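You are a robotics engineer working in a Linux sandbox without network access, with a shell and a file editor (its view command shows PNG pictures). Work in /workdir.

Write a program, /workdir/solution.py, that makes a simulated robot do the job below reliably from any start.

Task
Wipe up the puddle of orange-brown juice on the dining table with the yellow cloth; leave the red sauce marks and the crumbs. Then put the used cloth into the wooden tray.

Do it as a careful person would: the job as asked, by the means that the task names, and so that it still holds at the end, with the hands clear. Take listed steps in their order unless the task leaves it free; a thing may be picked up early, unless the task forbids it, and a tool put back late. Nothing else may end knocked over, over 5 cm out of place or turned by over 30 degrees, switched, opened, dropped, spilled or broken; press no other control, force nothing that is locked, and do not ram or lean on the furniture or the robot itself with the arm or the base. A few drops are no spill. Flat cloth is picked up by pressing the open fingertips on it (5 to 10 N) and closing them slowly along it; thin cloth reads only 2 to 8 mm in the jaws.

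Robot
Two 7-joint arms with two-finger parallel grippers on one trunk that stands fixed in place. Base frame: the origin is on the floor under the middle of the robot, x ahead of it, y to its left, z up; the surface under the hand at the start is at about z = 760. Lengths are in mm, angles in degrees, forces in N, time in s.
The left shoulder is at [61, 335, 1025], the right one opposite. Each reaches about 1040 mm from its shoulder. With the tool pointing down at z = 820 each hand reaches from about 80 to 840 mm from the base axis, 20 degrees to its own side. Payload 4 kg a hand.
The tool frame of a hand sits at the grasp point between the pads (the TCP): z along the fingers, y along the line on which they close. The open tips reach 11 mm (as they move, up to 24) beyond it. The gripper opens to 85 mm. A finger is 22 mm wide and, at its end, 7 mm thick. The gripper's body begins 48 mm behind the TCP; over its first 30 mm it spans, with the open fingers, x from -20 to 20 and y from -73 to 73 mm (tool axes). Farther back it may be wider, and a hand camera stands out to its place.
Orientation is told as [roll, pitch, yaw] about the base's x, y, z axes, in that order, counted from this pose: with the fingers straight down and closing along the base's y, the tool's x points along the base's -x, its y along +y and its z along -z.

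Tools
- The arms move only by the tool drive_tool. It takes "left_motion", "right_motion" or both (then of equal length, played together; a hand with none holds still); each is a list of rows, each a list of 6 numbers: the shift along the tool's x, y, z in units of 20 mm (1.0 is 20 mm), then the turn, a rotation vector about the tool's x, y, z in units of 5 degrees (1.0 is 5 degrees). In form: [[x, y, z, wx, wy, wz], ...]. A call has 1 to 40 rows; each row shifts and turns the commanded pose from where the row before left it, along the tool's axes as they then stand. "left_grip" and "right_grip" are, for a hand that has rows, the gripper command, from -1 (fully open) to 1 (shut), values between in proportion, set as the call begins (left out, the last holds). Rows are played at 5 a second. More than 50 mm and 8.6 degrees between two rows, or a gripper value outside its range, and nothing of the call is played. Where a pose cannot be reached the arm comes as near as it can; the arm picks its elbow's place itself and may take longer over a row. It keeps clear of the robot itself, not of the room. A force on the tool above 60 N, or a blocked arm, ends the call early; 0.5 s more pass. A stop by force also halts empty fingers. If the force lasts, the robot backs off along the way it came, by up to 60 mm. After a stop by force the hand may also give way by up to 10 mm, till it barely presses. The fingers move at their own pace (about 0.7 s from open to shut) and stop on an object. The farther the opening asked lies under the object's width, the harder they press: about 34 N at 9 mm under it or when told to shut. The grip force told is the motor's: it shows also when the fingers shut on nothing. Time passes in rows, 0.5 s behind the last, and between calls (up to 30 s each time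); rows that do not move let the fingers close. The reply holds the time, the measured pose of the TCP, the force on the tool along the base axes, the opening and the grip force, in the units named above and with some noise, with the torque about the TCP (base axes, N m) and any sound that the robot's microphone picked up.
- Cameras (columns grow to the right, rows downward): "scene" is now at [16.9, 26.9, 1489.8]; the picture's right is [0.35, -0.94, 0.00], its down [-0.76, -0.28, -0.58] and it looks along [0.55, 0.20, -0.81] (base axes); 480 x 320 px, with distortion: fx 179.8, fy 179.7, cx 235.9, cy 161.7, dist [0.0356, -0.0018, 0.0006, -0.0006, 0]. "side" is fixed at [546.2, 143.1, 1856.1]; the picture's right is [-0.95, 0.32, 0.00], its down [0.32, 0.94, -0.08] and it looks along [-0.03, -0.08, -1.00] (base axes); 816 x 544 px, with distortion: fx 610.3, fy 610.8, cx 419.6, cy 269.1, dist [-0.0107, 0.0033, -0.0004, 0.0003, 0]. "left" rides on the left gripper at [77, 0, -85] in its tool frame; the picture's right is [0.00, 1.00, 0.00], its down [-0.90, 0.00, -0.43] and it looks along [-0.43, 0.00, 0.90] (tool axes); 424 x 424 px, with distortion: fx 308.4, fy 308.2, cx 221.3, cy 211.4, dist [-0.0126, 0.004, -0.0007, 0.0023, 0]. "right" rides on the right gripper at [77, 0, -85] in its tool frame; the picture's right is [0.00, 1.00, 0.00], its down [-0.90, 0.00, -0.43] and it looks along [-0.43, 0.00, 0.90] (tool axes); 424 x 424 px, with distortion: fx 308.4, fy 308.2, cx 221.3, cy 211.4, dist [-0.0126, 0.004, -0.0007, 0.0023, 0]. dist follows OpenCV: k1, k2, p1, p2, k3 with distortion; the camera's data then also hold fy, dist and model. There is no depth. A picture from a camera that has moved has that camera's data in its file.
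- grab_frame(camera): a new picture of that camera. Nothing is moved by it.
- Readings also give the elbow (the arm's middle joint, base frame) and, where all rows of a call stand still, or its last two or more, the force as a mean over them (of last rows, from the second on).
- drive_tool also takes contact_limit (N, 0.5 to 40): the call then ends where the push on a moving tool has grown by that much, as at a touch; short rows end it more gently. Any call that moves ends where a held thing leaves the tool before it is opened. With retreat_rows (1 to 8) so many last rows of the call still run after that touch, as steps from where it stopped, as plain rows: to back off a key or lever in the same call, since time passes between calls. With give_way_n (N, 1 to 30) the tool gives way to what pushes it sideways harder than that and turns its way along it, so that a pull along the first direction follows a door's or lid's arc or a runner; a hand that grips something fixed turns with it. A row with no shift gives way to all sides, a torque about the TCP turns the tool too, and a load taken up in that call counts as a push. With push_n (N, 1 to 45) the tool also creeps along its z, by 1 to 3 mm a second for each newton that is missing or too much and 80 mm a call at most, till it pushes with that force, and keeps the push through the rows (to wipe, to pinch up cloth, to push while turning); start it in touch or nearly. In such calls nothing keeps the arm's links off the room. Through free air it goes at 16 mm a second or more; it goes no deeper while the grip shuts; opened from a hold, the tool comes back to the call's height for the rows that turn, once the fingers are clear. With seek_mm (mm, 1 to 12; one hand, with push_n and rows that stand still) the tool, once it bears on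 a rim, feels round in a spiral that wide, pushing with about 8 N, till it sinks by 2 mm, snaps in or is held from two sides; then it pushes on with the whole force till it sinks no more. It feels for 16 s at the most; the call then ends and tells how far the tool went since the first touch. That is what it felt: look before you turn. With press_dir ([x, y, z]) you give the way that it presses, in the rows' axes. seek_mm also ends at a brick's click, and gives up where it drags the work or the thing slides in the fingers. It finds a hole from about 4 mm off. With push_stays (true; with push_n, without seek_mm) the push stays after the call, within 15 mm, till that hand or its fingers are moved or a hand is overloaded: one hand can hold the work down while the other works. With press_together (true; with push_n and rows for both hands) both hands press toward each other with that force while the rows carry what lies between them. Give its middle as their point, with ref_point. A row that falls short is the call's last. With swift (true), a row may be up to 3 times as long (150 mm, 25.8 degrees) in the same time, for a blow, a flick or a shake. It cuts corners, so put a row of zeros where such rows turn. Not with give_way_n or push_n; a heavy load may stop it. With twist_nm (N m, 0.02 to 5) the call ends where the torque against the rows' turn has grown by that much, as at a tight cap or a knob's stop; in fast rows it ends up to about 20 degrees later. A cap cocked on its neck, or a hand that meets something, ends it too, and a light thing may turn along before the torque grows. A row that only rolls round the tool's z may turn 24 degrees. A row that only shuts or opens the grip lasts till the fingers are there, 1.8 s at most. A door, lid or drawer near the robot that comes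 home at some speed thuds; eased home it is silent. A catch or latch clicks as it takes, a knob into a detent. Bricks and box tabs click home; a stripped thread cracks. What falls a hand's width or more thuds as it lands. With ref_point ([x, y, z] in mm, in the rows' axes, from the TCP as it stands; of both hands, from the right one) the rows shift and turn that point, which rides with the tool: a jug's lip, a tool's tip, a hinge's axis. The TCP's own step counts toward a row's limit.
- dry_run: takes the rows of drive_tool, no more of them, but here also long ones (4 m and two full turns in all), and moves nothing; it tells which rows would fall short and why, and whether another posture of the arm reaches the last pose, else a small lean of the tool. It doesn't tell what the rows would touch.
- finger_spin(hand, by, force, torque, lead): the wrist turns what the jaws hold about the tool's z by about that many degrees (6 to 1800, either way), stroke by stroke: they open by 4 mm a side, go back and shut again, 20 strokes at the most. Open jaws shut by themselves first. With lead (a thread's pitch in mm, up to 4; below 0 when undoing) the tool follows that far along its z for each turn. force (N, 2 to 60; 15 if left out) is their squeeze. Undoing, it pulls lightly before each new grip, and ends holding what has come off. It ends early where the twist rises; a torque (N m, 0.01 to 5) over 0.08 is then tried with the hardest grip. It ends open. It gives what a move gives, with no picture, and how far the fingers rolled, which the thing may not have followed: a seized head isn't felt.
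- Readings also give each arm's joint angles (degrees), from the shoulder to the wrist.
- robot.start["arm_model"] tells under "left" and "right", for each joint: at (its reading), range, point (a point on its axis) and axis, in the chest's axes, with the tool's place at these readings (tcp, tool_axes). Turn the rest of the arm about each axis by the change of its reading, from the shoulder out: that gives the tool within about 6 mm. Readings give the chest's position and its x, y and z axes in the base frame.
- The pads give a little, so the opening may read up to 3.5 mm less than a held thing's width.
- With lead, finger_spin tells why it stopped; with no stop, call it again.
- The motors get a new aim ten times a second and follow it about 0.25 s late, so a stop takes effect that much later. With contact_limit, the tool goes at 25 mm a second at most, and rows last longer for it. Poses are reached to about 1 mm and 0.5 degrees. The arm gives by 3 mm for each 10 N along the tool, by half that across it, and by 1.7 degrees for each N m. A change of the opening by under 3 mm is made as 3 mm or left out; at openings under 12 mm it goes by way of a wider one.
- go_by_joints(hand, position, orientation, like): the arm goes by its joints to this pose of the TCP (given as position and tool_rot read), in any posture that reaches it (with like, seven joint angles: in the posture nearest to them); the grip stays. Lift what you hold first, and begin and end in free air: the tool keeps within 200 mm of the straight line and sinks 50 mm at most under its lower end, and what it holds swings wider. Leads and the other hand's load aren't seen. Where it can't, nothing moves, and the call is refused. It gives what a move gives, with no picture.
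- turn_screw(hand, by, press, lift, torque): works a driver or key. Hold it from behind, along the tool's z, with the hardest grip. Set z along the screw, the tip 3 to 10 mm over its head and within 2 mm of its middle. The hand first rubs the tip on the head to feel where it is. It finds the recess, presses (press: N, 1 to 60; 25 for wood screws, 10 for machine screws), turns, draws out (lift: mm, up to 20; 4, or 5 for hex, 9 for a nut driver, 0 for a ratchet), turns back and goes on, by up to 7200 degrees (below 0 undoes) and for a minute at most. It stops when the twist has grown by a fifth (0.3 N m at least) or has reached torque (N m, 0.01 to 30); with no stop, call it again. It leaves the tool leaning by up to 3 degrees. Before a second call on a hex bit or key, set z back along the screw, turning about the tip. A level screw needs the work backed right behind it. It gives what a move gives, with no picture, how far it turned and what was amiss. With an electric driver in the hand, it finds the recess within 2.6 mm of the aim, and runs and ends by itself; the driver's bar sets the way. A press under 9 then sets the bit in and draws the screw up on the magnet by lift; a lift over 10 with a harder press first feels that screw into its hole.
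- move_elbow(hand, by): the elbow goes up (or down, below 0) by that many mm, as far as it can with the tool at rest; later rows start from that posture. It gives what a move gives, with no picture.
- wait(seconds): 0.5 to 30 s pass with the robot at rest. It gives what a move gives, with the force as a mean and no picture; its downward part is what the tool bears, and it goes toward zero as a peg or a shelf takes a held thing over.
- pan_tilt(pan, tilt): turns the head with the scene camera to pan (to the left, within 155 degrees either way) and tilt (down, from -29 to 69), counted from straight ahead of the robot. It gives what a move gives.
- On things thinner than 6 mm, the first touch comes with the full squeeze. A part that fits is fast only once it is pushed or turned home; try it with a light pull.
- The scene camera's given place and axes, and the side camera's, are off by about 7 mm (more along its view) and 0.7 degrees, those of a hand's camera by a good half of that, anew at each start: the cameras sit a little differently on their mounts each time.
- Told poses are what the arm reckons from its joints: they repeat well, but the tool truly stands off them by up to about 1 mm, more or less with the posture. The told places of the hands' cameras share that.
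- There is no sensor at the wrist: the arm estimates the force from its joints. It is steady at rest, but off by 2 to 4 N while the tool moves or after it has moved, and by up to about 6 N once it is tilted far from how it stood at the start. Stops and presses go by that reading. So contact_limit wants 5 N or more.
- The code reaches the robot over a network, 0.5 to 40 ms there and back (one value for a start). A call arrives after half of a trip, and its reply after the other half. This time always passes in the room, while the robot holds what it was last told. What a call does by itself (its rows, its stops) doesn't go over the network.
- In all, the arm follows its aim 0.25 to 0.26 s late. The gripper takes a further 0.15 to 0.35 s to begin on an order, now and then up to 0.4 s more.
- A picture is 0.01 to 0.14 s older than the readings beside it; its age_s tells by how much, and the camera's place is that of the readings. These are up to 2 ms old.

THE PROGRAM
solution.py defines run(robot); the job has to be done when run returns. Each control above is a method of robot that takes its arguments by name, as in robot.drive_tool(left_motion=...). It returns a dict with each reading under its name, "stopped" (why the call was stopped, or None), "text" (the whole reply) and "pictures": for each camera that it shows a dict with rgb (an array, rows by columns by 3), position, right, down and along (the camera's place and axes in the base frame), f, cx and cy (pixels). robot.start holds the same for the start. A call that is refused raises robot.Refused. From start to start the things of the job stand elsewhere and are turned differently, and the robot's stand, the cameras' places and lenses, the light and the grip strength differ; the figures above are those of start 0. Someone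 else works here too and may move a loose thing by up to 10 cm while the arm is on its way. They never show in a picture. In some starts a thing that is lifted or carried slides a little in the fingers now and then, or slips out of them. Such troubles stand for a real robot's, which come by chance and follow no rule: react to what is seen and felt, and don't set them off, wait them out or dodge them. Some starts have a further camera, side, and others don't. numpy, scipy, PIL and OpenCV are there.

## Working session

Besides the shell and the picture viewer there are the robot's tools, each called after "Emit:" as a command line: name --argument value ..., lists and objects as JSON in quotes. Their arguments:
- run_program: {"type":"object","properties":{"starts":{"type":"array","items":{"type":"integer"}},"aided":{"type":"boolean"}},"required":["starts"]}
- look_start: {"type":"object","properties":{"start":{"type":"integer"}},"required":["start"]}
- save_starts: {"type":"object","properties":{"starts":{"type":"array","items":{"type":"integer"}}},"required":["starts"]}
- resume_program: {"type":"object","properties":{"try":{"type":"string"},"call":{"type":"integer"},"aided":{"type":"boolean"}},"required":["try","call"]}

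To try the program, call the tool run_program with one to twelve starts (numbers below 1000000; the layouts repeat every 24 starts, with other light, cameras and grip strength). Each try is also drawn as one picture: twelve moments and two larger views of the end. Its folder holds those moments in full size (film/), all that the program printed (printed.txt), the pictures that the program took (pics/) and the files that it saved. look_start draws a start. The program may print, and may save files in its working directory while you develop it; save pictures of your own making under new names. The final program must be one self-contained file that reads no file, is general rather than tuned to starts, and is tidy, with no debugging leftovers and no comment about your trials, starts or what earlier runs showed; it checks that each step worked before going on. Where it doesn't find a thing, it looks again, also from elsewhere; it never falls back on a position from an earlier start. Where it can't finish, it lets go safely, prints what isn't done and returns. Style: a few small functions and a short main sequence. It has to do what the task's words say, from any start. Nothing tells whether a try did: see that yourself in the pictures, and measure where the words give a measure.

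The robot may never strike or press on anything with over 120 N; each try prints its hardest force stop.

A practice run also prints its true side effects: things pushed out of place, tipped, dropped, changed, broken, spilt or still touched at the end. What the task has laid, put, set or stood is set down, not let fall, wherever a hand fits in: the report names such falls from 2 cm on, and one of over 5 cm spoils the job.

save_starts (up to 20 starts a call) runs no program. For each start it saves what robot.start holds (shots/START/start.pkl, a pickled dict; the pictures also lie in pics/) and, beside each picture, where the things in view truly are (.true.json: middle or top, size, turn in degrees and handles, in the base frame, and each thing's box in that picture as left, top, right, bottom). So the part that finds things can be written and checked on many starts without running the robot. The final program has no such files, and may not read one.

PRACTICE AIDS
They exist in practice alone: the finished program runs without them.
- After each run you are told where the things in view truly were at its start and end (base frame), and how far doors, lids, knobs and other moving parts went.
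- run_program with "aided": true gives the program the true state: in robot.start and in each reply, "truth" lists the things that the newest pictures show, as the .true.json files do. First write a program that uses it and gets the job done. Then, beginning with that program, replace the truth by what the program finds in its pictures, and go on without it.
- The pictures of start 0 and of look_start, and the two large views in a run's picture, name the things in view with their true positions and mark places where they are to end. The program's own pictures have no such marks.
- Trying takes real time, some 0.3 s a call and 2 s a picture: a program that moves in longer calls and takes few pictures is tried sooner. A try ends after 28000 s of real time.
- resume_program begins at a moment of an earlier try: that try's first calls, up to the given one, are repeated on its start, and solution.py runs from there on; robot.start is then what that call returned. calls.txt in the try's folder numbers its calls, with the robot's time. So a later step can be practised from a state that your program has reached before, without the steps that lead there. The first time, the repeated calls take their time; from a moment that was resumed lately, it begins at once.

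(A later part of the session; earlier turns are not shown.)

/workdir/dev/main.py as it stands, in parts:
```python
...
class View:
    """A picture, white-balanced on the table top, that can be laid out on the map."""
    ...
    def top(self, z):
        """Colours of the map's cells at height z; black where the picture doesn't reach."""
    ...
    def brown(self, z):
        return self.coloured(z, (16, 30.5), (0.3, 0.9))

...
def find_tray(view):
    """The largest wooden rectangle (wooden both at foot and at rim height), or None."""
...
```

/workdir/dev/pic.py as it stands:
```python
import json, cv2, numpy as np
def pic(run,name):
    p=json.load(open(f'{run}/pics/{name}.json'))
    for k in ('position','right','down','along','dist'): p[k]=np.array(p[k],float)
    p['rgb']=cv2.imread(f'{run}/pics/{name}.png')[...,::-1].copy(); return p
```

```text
#20 t35.8 inspect/go R[672 -259 1040|0 0 -173] F[1 1 0] w4.8 L[477 461 1146]
#21 pic left inspect/locate_tray/search/view
juice 4804.0
#22 t40.6 wipe/go R[422 -380 830|0 -0 173] F[2 1 -0] w4.8
#23 t43.3 wipe/touch_down R[423 -380 789|0 -0 173] F[-0 1 4] w4.8 STOP stopped in row 11 (right hand): the force on the tool changed by as much as was asked; the commanded pose now 
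#24 t47.7 wipe R[532 -143 788|-0 -0 173] F[-3 2 7] w4.8
#25 t52.2 wipe R[401 -372 788|0 0 173] F[3 -0 7] w4.8
#26 t56.5 wipe R[509 -135 788|-0 -0 173] F[-0 -0 6] w4.8
#27 t60.5 wipe R[424 -379 788|-0 0 173] F[2 2 7] w4.8
#28 t63.2 wipe/rise/go R[422 -380 1038|0 -0 173] F[0 1 -2] w4.8
#29 t67.5 inspect/go R[672 -259 1039|0 0 -173] F[1 1 -1] w4.8 L[363 -78 1095]
#30 pic left inspect/view
#31 pic scene inspect/view
#32 t72.0 inspect/go R[672 -259 1039|0 0 -173] F[2 1 -1] w4.8 L[478 460 1148]
#33 pic left inspect/locate_tray/search/view
juice 0.0
#34 t76.0 lay_in_tray/go R[613 143 1042|-0 20 -139] F[-0 -1 1] w4.8
#35 pic left lay_in_tray/locate_tray/search/view
#36 t78.2 lay_in_tray/go R[614 143 870|0 10 -139] F[1 2 0] w4.8
#37 t82.3 lay_in_tray/touch_down R[614 143 799|0 10 -139] F[1 1 3] w4.4 STOP stopped in row 17 (right hand): the force on the tool changed by as much as was asked; the commanded pose now 
#38 t83.0 lay_in_tray/let_go R[614 142 804|0 10 -139] F[0 2 0] w4.4
#39 t85.5 lay_in_tray/let_go/grip R[614 142 804|0 10 -139] F[0 1 0] w85.3
#40 t87.2 lay_in_tray/let_go R[605 135 894|0 10 -139] F[1 2 -0] w85.3
#41 t89.0 lay_in_tray/let_go R[605 134 1040|-0 18 -139] F[-1 1 0] w85.3
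#42 t92.4 lay_in_tray/go R[482 -298 1150|1 60 -108] F[1 2 2] w85.3
#43 pic left lies_in_tray/view
#44 pic left lies_in_tray/locate_tray/search/view
Done: the juice is wiped up and the cloth lies in the tray.

start 54: the program ran to its end; ended at 93 s after 45 calls; force stops 0; side effects: none; picture: runs/005_start54/film.png
truly, at the start (base frame, mm): wiping cloth middle [733.0, -203.0, 777.0], its own corners [[769.0, -92.0, 761.0], [811.0, -215.0, 761.0], [695.0, -303.0, 761.0], [593.0, -168.0, 761.0]], 30% lying open; wooden tray middle [594.0, 217.0, 791.0], turned 92.0 degrees
truly, at the end (base frame, mm): wiping cloth middle [596.0, 175.0, 786.0], its own corners [[537.0, 194.0, 770.0], [678.0, 208.0, 773.0], [637.0, 154.0, 770.0], [555.0, 165.0, 784.0]], 18% lying open; wooden tray middle [594.0, 217.0, 791.0], turned 92.0 degrees; sponge middle [630.0, -375.0, 776.0]
truly, parts that move: tomato ketchup bottle flip lid turns from 0 (shut) to 150 (open) degrees: -0 at the start, -0 to -0 on the way, -0 at the end; spray trigger turns from 0 (shut) to 20 (open) degrees: -0 at the start, -0 to -0 on the way, -0 at the end
] F[1 0 1] w85.3
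#11 pic right pick_up_cloth/view
#12 t17.4 pick_up_cloth/touch_down R[725 -196 773|0 0 -168] F[0 1 3] w85.6 STOP stopped in row 21 (right hand): the force on the tool changed by as much as was asked; the commanded pose now 
#13 t19.6 pick_up_cloth/grip R[726 -196 781|0 0 -168] F[2 -1 8] w59.7
#14 t22.1 pick_up_cloth/grip R[726 -196 785|0 0 -168] F[1 -1 7] w34.0
#15 t28.2 pick_up_cloth/grip R[726 -196 786|-0 1 -168] F[0 -1 7] w7.3
#16 t31.7 pick_up_cloth/rise/go R[727 -195 1034|-0 11 -168] F[-1 0 0] w6.8
#17 t35.3 inspect/go R[673 -203 1040|0 2 -168] F[0 0 0] w4.9 L[365 -23 1097]
#18 pic left inspect/view
#19 pic scene inspect/view
#20 t39.3 inspect/go R[673 -203 1040|0 2 -168] F[0 -0 0] w4.9 L[472 473 1147]
#21 pic left inspect/locate_tray/search/view
juice 4720.0
#22 t42.5 wipe/go R[637 -171 830|0 0 -164] F[1 -0 1] w4.9
#23 t45.3 wipe/touch_down R[638 -171 789|0 0 -164] F[1 -0 4] w4.9 STOP stopped in row 11 (right hand): the force on the tool changed by as much as was asked; the commanded pose now 
#24 t49.4 wipe R[390 -144 788|0 0 -164] F[-0 -3 7] w4.9
#25 t54.0 wipe R[637 -197 788|0 0 -164] F[1 4 6] w4.9
#26 t58.1 wipe R[392 -175 788|0 0 -164] F[-0 -3 8] w4.9
#27 t61.8 wipe R[634 -168 788|0 0 -164] F[-3 0 6] w4.9
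#28 t64.5 wipe/rise/go R[635 -169 1036|0 -0 -164] F[0 -0 0] w4.9
#29 t68.2 inspect/go R[673 -203 1040|-0 2 -168] F[-1 -1 -0] w4.9 L[364 -23 1097]
#30 pic left inspect/view
#31 pic scene inspect/view
#32 t72.2 inspect/go R[674 -203 1040|-0 2 -168] F[0 0 0] w4.9 L[474 474 1143]
#33 pic left inspect/locate_tray/search/view
juice 0.0
#34 t76.1 lay_in_tray/go R[595 147 1041|0 18 -138] F[0 -1 -0] w4.9
#35 pic left lay_in_tray/locate_tray/search/view
#36 pic scene lay_in_tray/locate_tray/search/view
#37 t78.6 lay_in_tray/go R[592 160 871|-0 8 -137] F[-0 1 2] w4.9
#38 t82.6 lay_in_tray/touch_down R[592 159 799|-0 8 -137] F[1 -0 3] w4.9 STOP stopped in row 17 (right hand): the force on the tool changed by as much as was asked; the commanded pose now 
#39 t83.3 lay_in_tray/let_go R[591 159 804|-0 8 -137] F[1 0 0] w4.9
#40 t86.1 lay_in_tray/let_go/grip R[590 159 805|-0 8 -137] F[0 -1 0] w85.3
#41 t87.8 lay_in_tray/let_go R[584 152 895|-0 8 -137] F[-0 -0 0] w85.3
#42 t89.5 lay_in_tray/let_go R[583 151 1039|0 18 -137] F[-0 -0 -1] w85.3
#43 t92.9 lay_in_tray/go R[478 -289 1152|1 64 -102] F[1 0 2] w85.3
#44 pic left lies_in_tray/view
#45 pic left lies_in_tray/locate_tray/search/view
Done: the juice is wiped up and the cloth lies in the tray.

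start 58: the program ran to its end; ended at 57 s after 27 calls; force stops 0; side effects: cloth was laid on the spill, not wiped over it; picture: runs/005_start58/film.png
truly, at the start (base frame, mm): wiping cloth middle [783.0, -153.0, 777.0], its own corners [[819.0, -42.0, 761.0], [861.0, -165.0, 761.0], [745.0, -254.0, 761.0], [643.0, -118.0, 761.0]], 30% lying open; wooden tray middle [610.0, 232.0, 791.0], turned 106.0 degrees; sponge middle [680.0, -325.0, 776.0]
truly, at the end (base frame, mm): wiping cloth middle [729.0, -143.0, 779.0], its own corners [[710.0, -44.0, 761.0], [811.0, -142.0, 762.0], [739.0, -177.0, 761.0], [647.0, -140.0, 761.0]], 21% lying open; wooden tray middle [610.0, 232.0, 791.0], turned 106.0 degrees; sponge middle [680.0, -325.0, 776.0]; tomato ketchup bottle flip lid middle [1075.0, -260.0, 960.0], turned to -0.0 degrees (shut 0.0, open 150.0); tumbler middle [960.0, -335.0, 806.0], turned -90.0 degrees; tomato ketchup bottle middle [1075.0, -260.0, 858.0], turned -80.0 degrees; spray head middle [1070.0, 62.0, 882.0], turned -90.0 degrees; lid middle [1095.0, -175.0, 854.0], turned -105.0 degrees
truly, parts that move: tomato ketchup bottle flip lid turns from 0 (shut) to 150 (open) degrees: -0 at the start, -0 to -0 on the way, -0 at the end; spray trigger turns from 0 (shut) to 20 (open) degrees: -0 at the start, -0 to -0 on the way, -0 at the end
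#1 t4.9 take_posts/go R[461 -336 1145|0 37 -147] F[2 1 0] w85.1 L[477 469 1147]
#2 t6.1 take_posts R[461 -336 1145|0 37 -147] F[1 1 -0] w85.1
#3 pic right search/view
#4 pic left search/view
#5 pic right pick_up_cloth/hover_over_cloth/search/view
#6 pic left pick_up_cloth/hover_over_cloth/locate_tray/search/view
#7 t10.3 pick_up_cloth/hover_over_cloth/go R[752 -154 949|-0 10 -165] F[-0 -0 0] w85.1
#8 pic right pick_up_cloth/hover_over_cloth/search/view
#9 pic left pick_up_cloth/hover_over_cloth/locate_tray/search/view
#10 t12.2 pick_up_cloth/go R[768 -148 860|0 10 -165] F[2 0 -1] w85.1
#11 pic right pick_up_cloth/view
#12 t16.9 pick_up_cloth/touch_down R[769 -148 774|0 10 -165] F[1 2 2] w85.1 STOP stopped in row 20 (right hand): the force on the tool changed by as much as was asked; the commanded pose now 
#13 t19.1 pick_up_cloth/grip R[771 -147 782|0 10 -165] F[-1 0 7] w58.5
#14 t21.2 pick_up_cloth/grip R[771 -148 786|0 10 -165] F[3 1 7] w34.0
#15 t27.3 pick_up_cloth/grip R[771 -148 787|0 11 -165] F[2 1 8] w6.3
#16 t30.0 pick_up_cloth/rise/go R[772 -147 1033|0 19 -165] F[-0 0 -2] w5.9
#17 t33.1 inspect/go R[719 -157 1040|0 12 -165] F[-2 -1 -2] w5.9 L[410 23 1096]
#18 pic left inspect/view
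#19 pic scene inspect/view
#20 t37.3 inspect/go R[719 -157 1040|0 12 -165] F[2 0 -1] w5.9 L[474 471 1148]
#21 pic left inspect/locate_tray/search/view
juice 2044.0
#22 t46.5 give_up/touch_down R[720 -156 844|0 12 -165] F[0 2 -0] w5.9
#23 t49.7 give_up/touch_down R[721 -157 789|0 12 -165] F[-1 2 0] w5.9 STOP stopped in row 13 (right hand): the force on the tool changed by as much as was asked; the commanded pose now 
#24 t50.4 give_up/let_go R[720 -157 795|0 12 -165] F[0 0 0] w5.9
#25 t53.1 give_up/let_go/grip R[721 -157 794|0 12 -165] F[1 1 1] w85.1
#26 t54.8 give_up/let_go R[706 -161 882|0 12 -165] F[2 0 -1] w85.1
#27 t56.8 give_up/let_go R[706 -161 1041|-0 10 -165] F[1 -0 -0] w85.1
Not done: wipe up the juice, put the cloth into the tray (there is no room to wipe beside the tray).

start 59: the program ran to its end; ended at 87 s after 44 calls; force stops 0; side effects: none; picture: runs/005_start59/film.png
truly, at the start (base frame, mm): wiping cloth middle [733.0, -153.0, 777.0], its own corners [[769.0, -42.0, 761.0], [811.0, -165.0, 761.0], [695.0, -254.0, 761.0], [593.0, -118.0, 761.0]], 30% lying open; wooden tray middle [769.0, 294.0, 791.0], turned 100.0 degrees; sponge middle [630.0, -325.0, 776.0]
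truly, at the end (base frame, mm): wiping cloth middle [783.0, 263.0, 793.0], its own corners [[800.0, 294.0, 770.0], [855.0, 316.0, 770.0], [832.0, 240.0, 770.0], [770.0, 241.0, 770.0]], 12% lying open; wooden tray middle [769.0, 294.0, 791.0], turned 100.0 degrees; sponge middle [630.0, -325.0, 776.0]
truly, parts that move: tomato ketchup bottle flip lid turns from 0 (shut) to 150 (open) degrees: -0 at the start, -0 to -0 on the way, -0 at the end; spray trigger turns from 0 (shut) to 20 (open) degrees: -0 at the start, -0 to -0 on the way, -0 at the end
loth/go R[716 -152 861|-0 0 -164] F[-0 -1 2] w85.0
#11 pic right pick_up_cloth/view
#12 t16.4 pick_up_cloth/touch_down R[717 -152 772|-0 0 -164] F[0 -2 2] w85.0 STOP stopped in row 21 (right hand): the force on the tool changed by as much as was asked; the commanded pose now 
#13 t18.7 pick_up_cloth/grip R[719 -152 780|0 1 -164] F[1 -1 7] w60.5
#14 t20.9 pick_up_cloth/grip R[719 -151 784|0 1 -164] F[-0 -2 8] w34.3
#15 t23.6 pick_up_cloth/grip R[719 -152 785|-0 0 -164] F[-1 -2 8] w4.3
#16 t26.3 pick_up_cloth/rise/go R[717 -152 1033|0 12 -164] F[0 -2 -1] w4.3
#17 t29.2 inspect/go R[667 -160 1040|-0 2 -164] F[-0 -1 0] w4.3 L[358 20 1095]
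#18 pic left inspect/view
#19 pic scene inspect/view
#20 t32.5 inspect/go R[667 -160 1040|-0 2 -164] F[1 -2 0] w4.3 L[484 472 1144]
#21 pic left inspect/locate_tray/search/view
juice 4760.0
#22 t36.9 wipe/go R[515 42 831|-0 0 -140] F[-0 -2 1] w4.3
#23 t39.6 wipe/touch_down R[515 42 788|-0 -0 -140] F[0 -2 3] w4.3 STOP stopped in row 11 (right hand): the force on the tool changed by as much as was asked; the commanded pose now 
#24 t43.9 wipe R[448 -212 787|0 0 -140] F[4 -2 6] w4.3
#25 t48.4 wipe R[534 39 786|-0 0 -140] F[-2 -1 8] w4.3
#26 t52.7 wipe R[472 -218 786|0 0 -140] F[2 -2 6] w4.3
#27 t56.6 wipe R[514 41 786|0 0 -140] F[-0 -5 8] w4.3
#28 t59.4 wipe/rise/go R[512 41 1036|-0 -0 -140] F[1 -2 -1] w4.3
#29 t62.3 inspect/go R[667 -160 1040|0 2 -164] F[-1 -1 0] w4.3 L[358 20 1096]
#30 pic left inspect/view
#31 pic scene inspect/view
#32 t66.2 inspect/go R[667 -160 1040|0 2 -164] F[-1 -1 0] w4.3 L[485 470 1145]
#33 pic left inspect/locate_tray/search/view
juice 0.0
#34 t70.1 lay_in_tray/go R[786 231 1043|-0 54 -142] F[-3 -2 -1] w4.3
#35 pic left lay_in_tray/locate_tray/search/view
#36 t72.4 lay_in_tray/go R[785 232 870|0 46 -142] F[-2 -2 -0] w4.3
#37 t76.2 lay_in_tray/touch_down R[786 232 801|0 46 -142] F[-1 -1 3] w4.3 STOP stopped in row 17 (right hand): the force on the tool changed by as much as was asked; the commanded pose now 
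#38 t77.1 lay_in_tray/let_go R[786 231 805|0 46 -142] F[-2 -2 0] w4.3
#39 t79.6 lay_in_tray/let_go/grip R[786 231 806|0 46 -142] F[-2 -1 0] w85.0
#40 t81.3 lay_in_tray/let_go R[746 200 875|0 46 -142] F[-1 -1 -1] w85.0
#41 t83.4 lay_in_tray/let_go R[746 200 1040|-0 44 -142] F[-2 -2 -1] w85.0
#42 t86.9 lay_in_tray/go R[491 -282 1156|1 69 -116] F[-2 -1 -0] w85.0
#43 pic left lies_in_tray/view
#44 pic left lies_in_tray/locate_tray/search/view
Done: the juice is wiped up and the cloth lies in the tray.

start 60: the program ran to its end; ended at 93 s after 45 calls; force stops 0; side effects: none; picture: runs/005_start60/film.png
truly, at the start (base frame, mm): wiping cloth middle [783.0, -253.0, 777.0], its own corners [[819.0, -142.0, 761.0], [861.0, -265.0, 761.0], [745.0, -354.0, 761.0], [643.0, -218.0, 761.0]], 30% lying open; wooden tray middle [742.0, 99.0, 791.0], turned -167.0 degrees; sponge middle [680.0, -425.0, 776.0]
truly, at the end (base frame, mm): wiping cloth middle [695.0, 82.0, 788.0], its own corners [[643.0, 105.0, 770.0], [776.0, 115.0, 770.0], [710.0, 97.0, 771.0], [647.0, 70.0, 773.0]], 17% lying open; wooden tray middle [742.0, 99.0, 791.0], turned -167.0 degrees; sponge middle [680.0, -425.0, 776.0]
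truly, parts that move: tomato ketchup bottle flip lid turns from 0 (shut) to 150 (open) degrees: -0 at the start, -0 to -0 on the way, -0 at the end; spray trigger turns from 0 (shut) to 20 (open) degrees: -0 at the start, -0 to -0 on the way, -0 at the end
c right pick_up_cloth/view
#12 t16.4 pick_up_cloth/touch_down R[763 -248 772|-0 4 -173] F[0 -1 1] w85.1 STOP stopped in row 21 (right hand): the force on the tool changed by as much as was asked; the commanded pose now 
#13 t18.6 pick_up_cloth/grip R[763 -247 780|-0 5 -173] F[0 -1 7] w59.2
#14 t20.7 pick_up_cloth/grip R[763 -247 785|-0 5 -173] F[2 -1 6] w32.4
#15 t26.8 pick_up_cloth/grip R[763 -247 786|-0 5 -173] F[1 -0 7] w6.5
#16 t29.6 pick_up_cloth/rise/go R[763 -247 1034|0 15 -173] F[-0 -0 -0] w6.5
#17 t33.8 inspect/go R[712 -260 1040|-0 8 -174] F[1 -1 -0] w6.5 L[404 -79 1095]
#18 pic left inspect/view
#19 pic scene inspect/view
#20 t38.4 inspect/go R[712 -260 1040|-0 8 -174] F[-0 -1 -1] w6.5 L[490 451 1150]
#21 pic left inspect/locate_tray/search/view
juice 4684.0
#22 t41.4 wipe/go R[691 -254 830|0 0 -173] F[0 -1 -1] w6.5
#23 t44.2 wipe/touch_down R[692 -254 786|0 0 -173] F[-1 -1 2] w6.5 STOP stopped in row 12 (right hand): the force on the tool changed by as much as was asked; the commanded pose now 
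#24 t48.4 wipe R[453 -183 785|0 0 -173] F[-1 -4 8] w6.5
#25 t52.9 wipe R[688 -279 785|-0 0 -172] F[0 2 8] w6.5
#26 t57.0 wipe R[448 -214 785|0 0 -173] F[-0 -4 7] w6.5
#27 t60.7 wipe R[690 -251 785|0 0 -173] F[-4 -0 7] w6.5
#28 t63.5 wipe/rise/go R[690 -253 1036|0 4 -173] F[0 -1 -0] w6.5
#29 t67.8 inspect/go R[713 -260 1040|-0 8 -173] F[-0 -0 0] w6.5 L[402 -79 1097]
#30 pic left inspect/view
#31 pic scene inspect/view
#32 t72.3 inspect/go R[713 -260 1040|-0 8 -173] F[-0 -1 -2] w6.5 L[489 452 1150]
#33 pic left inspect/locate_tray/search/view
juice 0.0
#34 t76.0 lay_in_tray/go R[674 75 1039|0 22 -146] F[0 -2 -2] w6.5
#35 pic left lay_in_tray/locate_tray/search/view
#36 pic scene lay_in_tray/locate_tray/search/view
#37 t78.4 lay_in_tray/go R[672 78 870|-0 10 -146] F[-1 -0 0] w5.9
#38 t82.3 lay_in_tray/touch_down R[672 78 799|-0 10 -146] F[0 -1 2] w6.5 STOP stopped in row 17 (right hand): the force on the tool changed by as much as was asked; the commanded pose now 
#39 t83.0 lay_in_tray/let_go R[671 78 804|-0 10 -146] F[-2 -0 -1] w5.9
#40 t85.9 lay_in_tray/let_go/grip R[672 78 804|-0 10 -146] F[-2 -0 -1] w84.8
#41 t87.8 lay_in_tray/let_go R[662 71 893|-0 10 -146] F[0 0 -1] w84.8
#42 t89.5 lay_in_tray/let_go R[662 72 1040|-0 20 -146] F[-0 -1 -0] w85.1
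#43 t93.1 lay_in_tray/go R[491 -300 1150|0 60 -123] F[-1 0 -1] w84.8
#44 pic left lies_in_tray/view
#45 pic left lies_in_tray/locate_tray/search/view
Done: the juice is wiped up and the cloth lies in the tray.

start 64: the program ran to its end; ended at 54 s after 27 calls; force stops 0; side effects: cloth was laid on the spill, not wiped over it; picture: runs/005_start64/film.png
truly, at the start (base frame, mm): wiping cloth middle [783.0, -203.0, 777.0], its own corners [[819.0, -92.0, 761.0], [861.0, -215.0, 761.0], [745.0, -304.0, 761.0], [643.0, -168.0, 761.0]], 30% lying open; wooden tray middle [708.0, 100.0, 791.0], turned 9.0 degrees; sponge middle [680.0, -375.0, 776.0]
truly, at the end (base frame, mm): wiping cloth middle [730.0, -199.0, 779.0], its own corners [[690.0, -134.0, 761.0], [818.0, -198.0, 762.0], [738.0, -235.0, 761.0], [639.0, -190.0, 761.0]], 20% lying open; wooden tray middle [708.0, 100.0, 791.0], turned 9.0 degrees; sponge middle [680.0, -375.0, 776.0]; tomato ketchup bottle flip lid middle [1075.0, -310.0, 960.0], turned to -0.0 degrees (shut 0.0, open 150.0); tumbler middle [960.0, -385.0, 806.0], turned -90.0 degrees; tomato ketchup bottle middle [1075.0, -310.0, 858.0], turned -80.0 degrees; lid middle [1095.0, -225.0, 854.0], turned -105.0 degrees; spray head middle [1070.0, 12.0, 882.0], turned -90.0 degrees
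truly, parts that move: tomato ketchup bottle flip lid turns from 0 (shut) to 150 (open) degrees: -0 at the start, -0 to -0 on the way, -0 at the end; spray trigger turns from 0 (shut) to 20 (open) degrees: -0 at the start, -0 to -0 on the way, -0 at the end
#1 t4.9 take_posts/go R[461 -335 1145|-0 37 -147] F[1 1 1] w85.2 L[477 470 1146]
#2 t6.0 take_posts R[462 -335 1145|-0 37 -147] F[1 1 1] w85.2
#3 pic right search/view
#4 pic left search/view
#5 pic right pick_up_cloth/hover_over_cloth/search/view
#6 pic left pick_up_cloth/hover_over_cloth/locate_tray/search/view
#7 t10.5 pick_up_cloth/hover_over_cloth/go R[762 -207 952|-0 10 -170] F[1 -1 -0] w85.2
#8 pic right pick_up_cloth/hover_over_cloth/search/view
#9 pic left pick_up_cloth/hover_over_cloth/locate_tray/search/view
#10 t12.3 pick_up_cloth/go R[768 -207 861|0 8 -170] F[1 1 -0] w85.2
#11 pic right pick_up_cloth/view
#12 t17.2 pick_up_cloth/touch_down R[768 -206 773|-0 8 -170] F[1 -1 1] w85.2 STOP stopped in row 21 (right hand): the force on the tool changed by as much as was asked; the commanded pose now 
#13 t19.3 pick_up_cloth/grip R[770 -206 781|-0 9 -170] F[2 -0 7] w60.8
#14 t21.4 pick_up_cloth/grip R[770 -206 785|-0 8 -170] F[2 -0 8] w34.1
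#15 t24.1 pick_up_cloth/grip R[769 -206 787|-0 8 -170] F[0 0 7] w5.2
#16 t26.9 pick_up_cloth/rise/go R[769 -205 1035|0 18 -169] F[2 2 -2] w5.2
#17 t30.6 inspect/go R[721 -210 1040|-0 10 -169] F[-0 0 -1] w5.2 L[413 -30 1096]
#18 pic left inspect/view
#19 pic scene inspect/view
#20 t34.7 inspect/go R[721 -210 1040|-0 10 -169] F[0 -1 -2] w5.2 L[485 453 1152]
#21 pic left inspect/locate_tray/search/view
juice 2048.0
#22 t43.9 give_up/touch_down R[720 -210 840|-0 10 -169] F[0 0 -0] w5.2
#23 t47.0 give_up/touch_down R[721 -210 789|-0 10 -169] F[2 -0 3] w5.2 STOP stopped in row 13 (right hand): the force on the tool changed by as much as was asked; the commanded pose now 
#24 t47.7 give_up/let_go R[720 -210 794|-0 10 -169] F[0 0 0] w5.2
#25 t50.4 give_up/let_go/grip R[720 -210 794|-0 10 -169] F[0 0 0] w85.2
#26 t52.2 give_up/let_go R[708 -212 883|-0 10 -169] F[0 -0 -2] w85.2
#27 t54.1 give_up/let_go R[708 -212 1039|0 8 -169] F[1 1 -2] w85.2
Not done: wipe up the juice, put the cloth into the tray (there is no room to wipe beside the tray).

start 66: the program ran to its end; ended at 93 s after 52 calls; force stops 0; side effects: none; picture: runs/005_start66/film.png
truly, at the start (base frame, mm): wiping cloth middle [833.0, -203.0, 777.0], its own corners [[869.0, -92.0, 761.0], [911.0, -215.0, 761.0], [795.0, -304.0, 761.0], [693.0, -168.0, 761.0]], 30% lying open; wooden tray middle [687.0, 177.0, 791.0], turned -105.0 degrees; sponge middle [730.0, -375.0, 776.0]
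truly, at the end (base frame, mm): wiping cloth middle [662.0, 84.0, 787.0], its own corners [[637.0, 106.0, 771.0], [750.0, 106.0, 770.0], [682.0, 67.0, 770.0], [611.0, 66.0, 770.0]], 19% lying open; wooden tray middle [687.0, 177.0, 791.0], turned -105.0 degrees
truly, parts that move: tomato ketchup bottle flip lid turns from 0 (shut) to 150 (open) degrees: -0 at the start, -0 to -0 on the way, -0 at the end
04 787|-0 19 -170] F[1 -2 7] w4.8
#16 t28.6 pick_up_cloth/rise/go R[828 -203 1032|-0 27 -171] F[-0 -2 0] w4.8
#17 t31.9 inspect/go R[770 -202 1040|0 18 -169] F[-0 -2 0] w4.8 L[461 -22 1096]
#18 pic left inspect/view
#19 pic scene inspect/view
#20 t36.2 inspect/go R[770 -202 1040|0 18 -169] F[-1 -1 -0] w4.8 L[482 462 1148]
#21 pic left inspect/locate_tray/search/view
juice 4780.0
#22 t39.5 wipe/go R[740 -204 830|-0 2 -169] F[0 -2 1] w4.8
#23 t42.2 wipe/touch_down R[739 -204 790|-0 2 -169] F[-1 -1 4] w4.8 STOP stopped in row 11 (right hand): the force on the tool changed by as much as was asked; the commanded pose now 
#24 t46.4 wipe R[501 -133 789|-0 2 -169] F[-1 -2 9] w4.8
#25 t51.0 wipe R[736 -229 789|-1 2 -169] F[0 -0 8] w4.8
#26 t55.2 wipe R[496 -164 789|-0 2 -169] F[1 -2 8] w4.8
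#27 t58.9 wipe R[740 -201 789|-0 2 -169] F[-1 -0 8] w4.8
#28 t61.9 wipe/rise/go R[743 -200 1035|0 14 -169] F[1 -2 -1] w4.8
#29 t65.1 inspect/go R[770 -202 1040|-0 18 -169] F[-0 -1 -0] w4.8 L[462 -23 1096]
#30 pic left inspect/view
#31 pic scene inspect/view
#32 t68.5 inspect/go R[770 -202 1040|-0 18 -169] F[-1 -1 -0] w4.8 L[480 465 1148]
#33 pic left inspect/locate_tray/search/view
juice 0.0
#34 t71.9 lay_in_tray/go R[666 88 1038|0 22 -145] F[-0 -2 -1] w4.8
#35 pic left lay_in_tray/locate_tray/search/view
#36 pic scene lay_in_tray/locate_tray/search/view
#37 t73.3 lay_in_tray/go R[672 114 1040|-0 24 -144] F[-2 -2 -0] w4.8
#38 pic left lay_in_tray/locate_tray/search/view
#39 t74.6 lay_in_tray/go R[664 80 1041|0 20 -145] F[-1 -2 -0] w4.8
#40 pic left lay_in_tray/locate_tray/search/view
#41 pic scene lay_in_tray/locate_tray/search/view
#42 t76.1 lay_in_tray/go R[672 113 1040|0 24 -144] F[-1 -1 -0] w4.8
#43 pic left lay_in_tray/locate_tray/search/view
#44 t78.6 lay_in_tray/go R[661 69 869|0 8 -146] F[-1 -0 0] w4.8
#45 t82.5 lay_in_tray/touch_down R[662 69 798|0 8 -146] F[0 -2 2] w4.8 STOP stopped in row 17 (right hand): the force on the tool changed by as much as was asked; the commanded pose now 
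#46 t83.3 lay_in_tray/let_go R[661 68 804|0 8 -146] F[0 -1 1] w4.8
#47 t86.2 lay_in_tray/let_go/grip R[661 68 803|0 8 -146] F[0 -1 1] w85.1
#48 t88.0 lay_in_tray/let_go R[653 63 893|0 8 -146] F[-0 -0 1] w85.1
#49 t89.7 lay_in_tray/let_go R[653 62 1040|-0 18 -146] F[-1 -1 -1] w85.1
#50 t93.0 lay_in_tray/go R[485 -296 1151|1 61 -113] F[-3 -3 -1] w85.1
#51 pic left lies_in_tray/view
#52 pic left lies_in_tray/locate_tray/search/view
Done: the juice is wiped up and the cloth lies in the tray.

start 70: the program ran to its end; ended at 90 s after 44 calls; force stops 0; side effects: none; picture: runs/005_start70/film.png
truly, at the start (base frame, mm): wiping cloth middle [733.0, -153.0, 777.0], its own corners [[769.0, -42.0, 761.0], [811.0, -165.0, 761.0], [695.0, -254.0, 761.0], [593.0, -118.0, 761.0]], 30% lying open; wooden tray middle [637.0, 249.0, 791.0], turned -131.0 degrees; sponge middle [630.0, -325.0, 776.0]
truly, at the end (base frame, mm): wiping cloth middle [594.0, 216.0, 790.0], its own corners [[582.0, 236.0, 770.0], [660.0, 261.0, 770.0], [626.0, 204.0, 771.0], [563.0, 185.0, 781.0]], 16% lying open; wooden tray middle [637.0, 249.0, 791.0], turned -131.0 degrees; sponge middle [630.0, -325.0, 776.0]
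truly, parts that move: tomato ketchup bottle flip lid turns from 0 (shut) to 150 (open) degrees: -0 at the start, -0 to -0 on the way, -0 at the end; spray trigger turns from 0 (shut) to 20 (open) degrees: -0 at the start, -0 to -0 on the way, -0 at the end
go R[718 -152 860|-0 -0 -164] F[-3 -0 -0] w85.2
#11 pic right pick_up_cloth/view
#12 t17.9 pick_up_cloth/touch_down R[718 -152 772|0 0 -164] F[-2 1 0] w85.2 STOP stopped in row 21 (right hand): the force on the tool changed by as much as was asked; the commanded pose now 
#13 t19.6 pick_up_cloth/grip R[720 -152 780|0 0 -164] F[0 -2 8] w60.1
#14 t22.1 pick_up_cloth/grip R[720 -152 784|0 0 -165] F[-0 -1 8] w32.0
#15 t28.2 pick_up_cloth/grip R[719 -152 785|0 0 -165] F[-1 -1 7] w6.0
#16 t31.7 pick_up_cloth/rise/go R[719 -152 1034|-0 11 -164] F[-2 -0 -0] w5.2
#17 t34.8 inspect/go R[672 -162 1040|0 4 -164] F[-0 0 0] w5.2 L[363 18 1096]
#18 pic left inspect/view
#19 pic scene inspect/view
#20 t37.9 inspect/go R[672 -162 1040|0 4 -164] F[-1 -1 -0] w5.2 L[472 477 1145]
#21 pic left inspect/locate_tray/search/view
juice 4660.0
#22 t41.1 wipe/go R[645 -146 830|-0 -0 -162] F[-1 2 1] w5.2
#23 t43.8 wipe/touch_down R[645 -145 788|-0 -0 -162] F[-1 -1 2] w5.6 STOP stopped in row 11 (right hand): the force on the tool changed by as much as was asked; the commanded pose now 
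#24 t47.9 wipe R[408 -76 787|0 0 -162] F[-2 -4 10] w5.6
#25 t52.4 wipe R[641 -170 787|-0 0 -162] F[-2 6 8] w5.6
#26 t56.5 wipe R[402 -107 787|0 -0 -162] F[-0 -5 8] w5.2
#27 t60.2 wipe R[644 -143 787|-0 -0 -162] F[-3 0 5] w5.2
#28 t62.9 wipe/rise/go R[646 -144 1037|0 0 -162] F[-1 1 -1] w5.2
#29 t65.8 inspect/go R[672 -162 1040|0 4 -164] F[-1 -0 0] w5.2 L[363 18 1095]
#30 pic left inspect/view
#31 pic scene inspect/view
#32 t69.7 inspect/go R[672 -162 1040|0 4 -164] F[0 1 1] w5.2 L[472 476 1145]
#33 pic left inspect/locate_tray/search/view
juice 0.0
#34 t73.6 lay_in_tray/go R[593 197 1042|-0 24 -135] F[-1 1 -0] w5.2
#35 pic left lay_in_tray/locate_tray/search/view
#36 t75.9 lay_in_tray/go R[593 195 870|-0 14 -135] F[0 0 -1] w5.2
#37 t79.9 lay_in_tray/touch_down R[593 196 802|0 15 -135] F[1 -1 3] w5.2 STOP stopped in row 17 (right hand): the force on the tool changed by as much as was asked; the commanded pose now 
#38 t80.6 lay_in_tray/let_go R[593 195 807|0 14 -135] F[0 -0 1] w5.2
#39 t83.1 lay_in_tray/let_go/grip R[593 195 807|0 14 -135] F[0 -0 1] w85.2
#40 t84.8 lay_in_tray/let_go R[580 183 894|-0 14 -135] F[-0 -2 -1] w85.2
#41 t86.5 lay_in_tray/let_go R[579 183 1040|0 20 -135] F[-1 -4 -1] w85.2
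#42 t90.1 lay_in_tray/go R[484 -287 1154|1 66 -106] F[-1 2 -1] w85.2
#43 pic left lies_in_tray/view
#44 pic left lies_in_tray/locate_tray/search/view
Done: the juice is wiped up and the cloth lies in the tray.

start 71: the program ran to its end; ended at 87 s after 45 calls; force stops 0; side effects: none; picture: runs/005_start71/film.png
truly, at the start (base frame, mm): wiping cloth middle [833.0, -203.0, 777.0], its own corners [[869.0, -92.0, 761.0], [911.0, -215.0, 761.0], [795.0, -304.0, 761.0], [693.0, -168.0, 761.0]], 30% lying open; wooden tray middle [669.0, 174.0, 791.0], turned 77.0 degrees
truly, at the end (base frame, mm): wiping cloth middle [677.0, 114.0, 787.0], its own corners [[640.0, 209.0, 776.0], [758.0, 144.0, 772.0], [691.0, 114.0, 770.0], [635.0, 70.0, 770.0]], 16% lying open; wooden tray middle [669.0, 174.0, 791.0], turned 77.0 degrees
truly, parts that move: tomato ketchup bottle flip lid turns from 0 (shut) to 150 (open) degrees: -0 at the start, -0 to -0 on the way, -0 at the end; spray trigger turns from 0 (shut) to 20 (open) degrees: -0 at the start, -0 to -0 on the way, -0 at the end

#11 pic right pick_up_cloth/view
#12 t17.1 pick_up_cloth/touch_down R[824 -206 775|0 18 -170] F[2 -1 0] w85.2 STOP stopped in row 21 (right hand): the force on the tool changed by as much as was asked; the commanded pose now 
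#13 t19.2 pick_up_cloth/grip R[826 -206 783|0 19 -171] F[3 -2 8] w57.1
#14 t21.3 pick_up_cloth/grip R[826 -207 787|0 18 -170] F[2 -3 7] w32.4
#15 t24.2 pick_up_cloth/grip R[825 -207 788|0 18 -170] F[1 -4 7] w4.8
#16 t27.6 pick_up_cloth/rise/go R[824 -205 1031|0 28 -170] F[2 -2 -1] w4.8
#17 t30.9 inspect/go R[772 -208 1040|-0 18 -170] F[0 -2 -1] w4.8 L[463 -29 1096]
#18 pic left inspect/view
#19 pic scene inspect/view
#20 t34.3 inspect/go R[772 -209 1041|-0 18 -170] F[0 -3 -1] w4.8 L[482 464 1149]
#21 pic left inspect/locate_tray/search/view
juice 4840.0
#22 t37.3 wipe/go R[750 -203 829|0 4 -169] F[0 -2 -0] w4.8
#23 t40.0 wipe/touch_down R[751 -204 792|0 4 -169] F[1 -3 1] w4.8 STOP stopped in row 11 (right hand): the force on the tool changed by as much as was asked; the commanded pose now 
#24 t44.3 wipe R[512 -130 790|0 4 -169] F[-1 -4 8] w4.8
#25 t48.8 wipe R[746 -229 790|0 4 -169] F[1 1 6] w4.8
#26 t52.9 wipe R[506 -163 790|0 4 -169] F[-1 -3 8] w4.8
#27 t56.6 wipe R[750 -200 790|0 4 -169] F[-0 -4 8] w4.8
#28 t59.4 wipe/rise/go R[751 -201 1035|-0 16 -169] F[0 -3 0] w4.8
#29 t63.4 inspect/go R[771 -208 1040|0 18 -170] F[1 -1 0] w4.8 L[462 -27 1096]
#30 pic left inspect/view
#31 pic scene inspect/view
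#32 t67.0 inspect/go R[771 -208 1040|0 18 -170] F[0 -2 -0] w4.8 L[480 463 1148]
#33 pic left inspect/locate_tray/search/view
juice 0.0
#34 t70.5 lay_in_tray/go R[665 86 1039|-0 20 -146] F[2 -1 -0] w4.8
#35 pic left lay_in_tray/locate_tray/search/view
#36 pic scene lay_in_tray/locate_tray/search/view
#37 t73.0 lay_in_tray/go R[672 97 871|0 12 -144] F[-0 -2 -1] w4.8
#38 t76.9 lay_in_tray/touch_down R[672 98 800|0 12 -145] F[0 -2 2] w4.8 STOP stopped in row 17 (right hand): the force on the tool changed by as much as was asked; the commanded pose now 
#39 t77.6 lay_in_tray/let_go R[671 97 805|0 12 -145] F[2 -2 -0] w4.8
#40 t80.1 lay_in_tray/let_go/grip R[671 97 805|0 12 -145] F[1 -3 -0] w84.7
#41 t81.8 lay_in_tray/let_go R[660 89 894|0 12 -145] F[0 -3 -0] w84.7
#42 t83.5 lay_in_tray/let_go R[659 89 1040|-0 20 -145] F[-0 -2 -1] w84.7
#43 t86.6 lay_in_tray/go R[487 -293 1152|0 63 -113] F[2 -3 -1] w84.7
#44 pic left lies_in_tray/view
#45 pic left lies_in_tray/locate_tray/search/view
Done: the juice is wiped up and the cloth lies in the tray.
```

```bash
cd /workdir && ls runs/005_start58/pics/*.png | xargs -n1 basename | tr '\n' ' '; cat > dev/draw.py <<'EOF'
import sys; sys.path.insert(0,'/workdir/dev')
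from pic import pic
import main as M, numpy as np, cv2, glob, os
def draw(v,z=760,masks=(),tray=None,label='',crop=(50,475,150,700),scale=0.8,path=None):
    im=np.clip(v.top(z)*140,0,255).astype('u1').copy()
    for m,c in masks:
        if m is not None: cv2.drawContours(im,cv2.findContours(m.astype('u1'),cv2.RETR_LIST,cv2.CHAIN_APPROX_NONE)[0],-1,c,1)
    px=lambda P:np.rint((P-M.ORIGIN)/M.CELL).astype('i4')[:,::-1].copy()
    if tray is not None:
        P=tray.middle+(np.array([[1,1],[1,-1],[-1,-1],[-1,1]])*tray.half)@tray.axes
        cv2.polylines(im,[px(P)],True,(0,255,0),1)
    if path is not None: cv2.polylines(im,[px(path)],False,(255,0,255),1); cv2.circle(im,tuple(map(int,px(path)[0])),5,(255,0,255),1)
    im=cv2.resize(im[crop[0]:crop[1],crop[2]:crop[3]][::-1,::-1],None,fx=scale,fy=scale,interpolation=cv2.INTER_AREA)
    cv2.putText(im,label,(4,16),0,0.5,(255,255,0),1); return im
def save(ims,cols,f='/workdir/dev/s.png'):
    while len(ims)%cols: ims.append(ims[0]*0)
    cv2.imwrite(f,np.vstack([np.hstack(ims[i:i+cols]) for i in range(0,len(ims),cols)])[...,::-1])
def names(run,cam): return [os.path.basename(f)[:-4] for f in sorted(glob.glob(f'{run}/pics/*_{cam}.png'))]
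EOF
python3 - <<'EOF'
import sys; sys.path.insert(0,'dev')
from draw import *
ims=[]
for s,idx in ((58,[1,-1]),(64,[1,-1]),(66,[1,-6,-5,-3])):
    run=f'runs/005_start{s}'; n=names(run,'left')
    for i in idx:
        v=M.View(pic(run,n[i])); t=M.find_tray(v); print(s,n[i],t.middle.round(),(t.half*2).round())
        ims.append(draw(v,810,[(v.brown(760)&v.brown(810),(255,0,0))],t,f'{s} {n[i]}'))
save(ims,4)
EOF
```

```text
000_left.png 000_right.png 000_scene.png 000_side.png 004_right.png 005_left.png 006_right.png 007_left.png 009_right.png 010_left.png 013_right.png 023_left.png 024_scene.png 026_left.png 58 005_left [611. 199.] [325. 528.]
58 026_left [611. 199.] [327. 530.]
64 005_left [714.  76.] [477. 368.]
64 025_left [714.  74.] [478. 370.]
66 005_left [687. 161.] [488. 311.]
66 045_left [680. 138.] [534. 310.]
66 048_left [685. 157.] [496. 311.]
66 053_left [681. 143.] [525. 310.]
```

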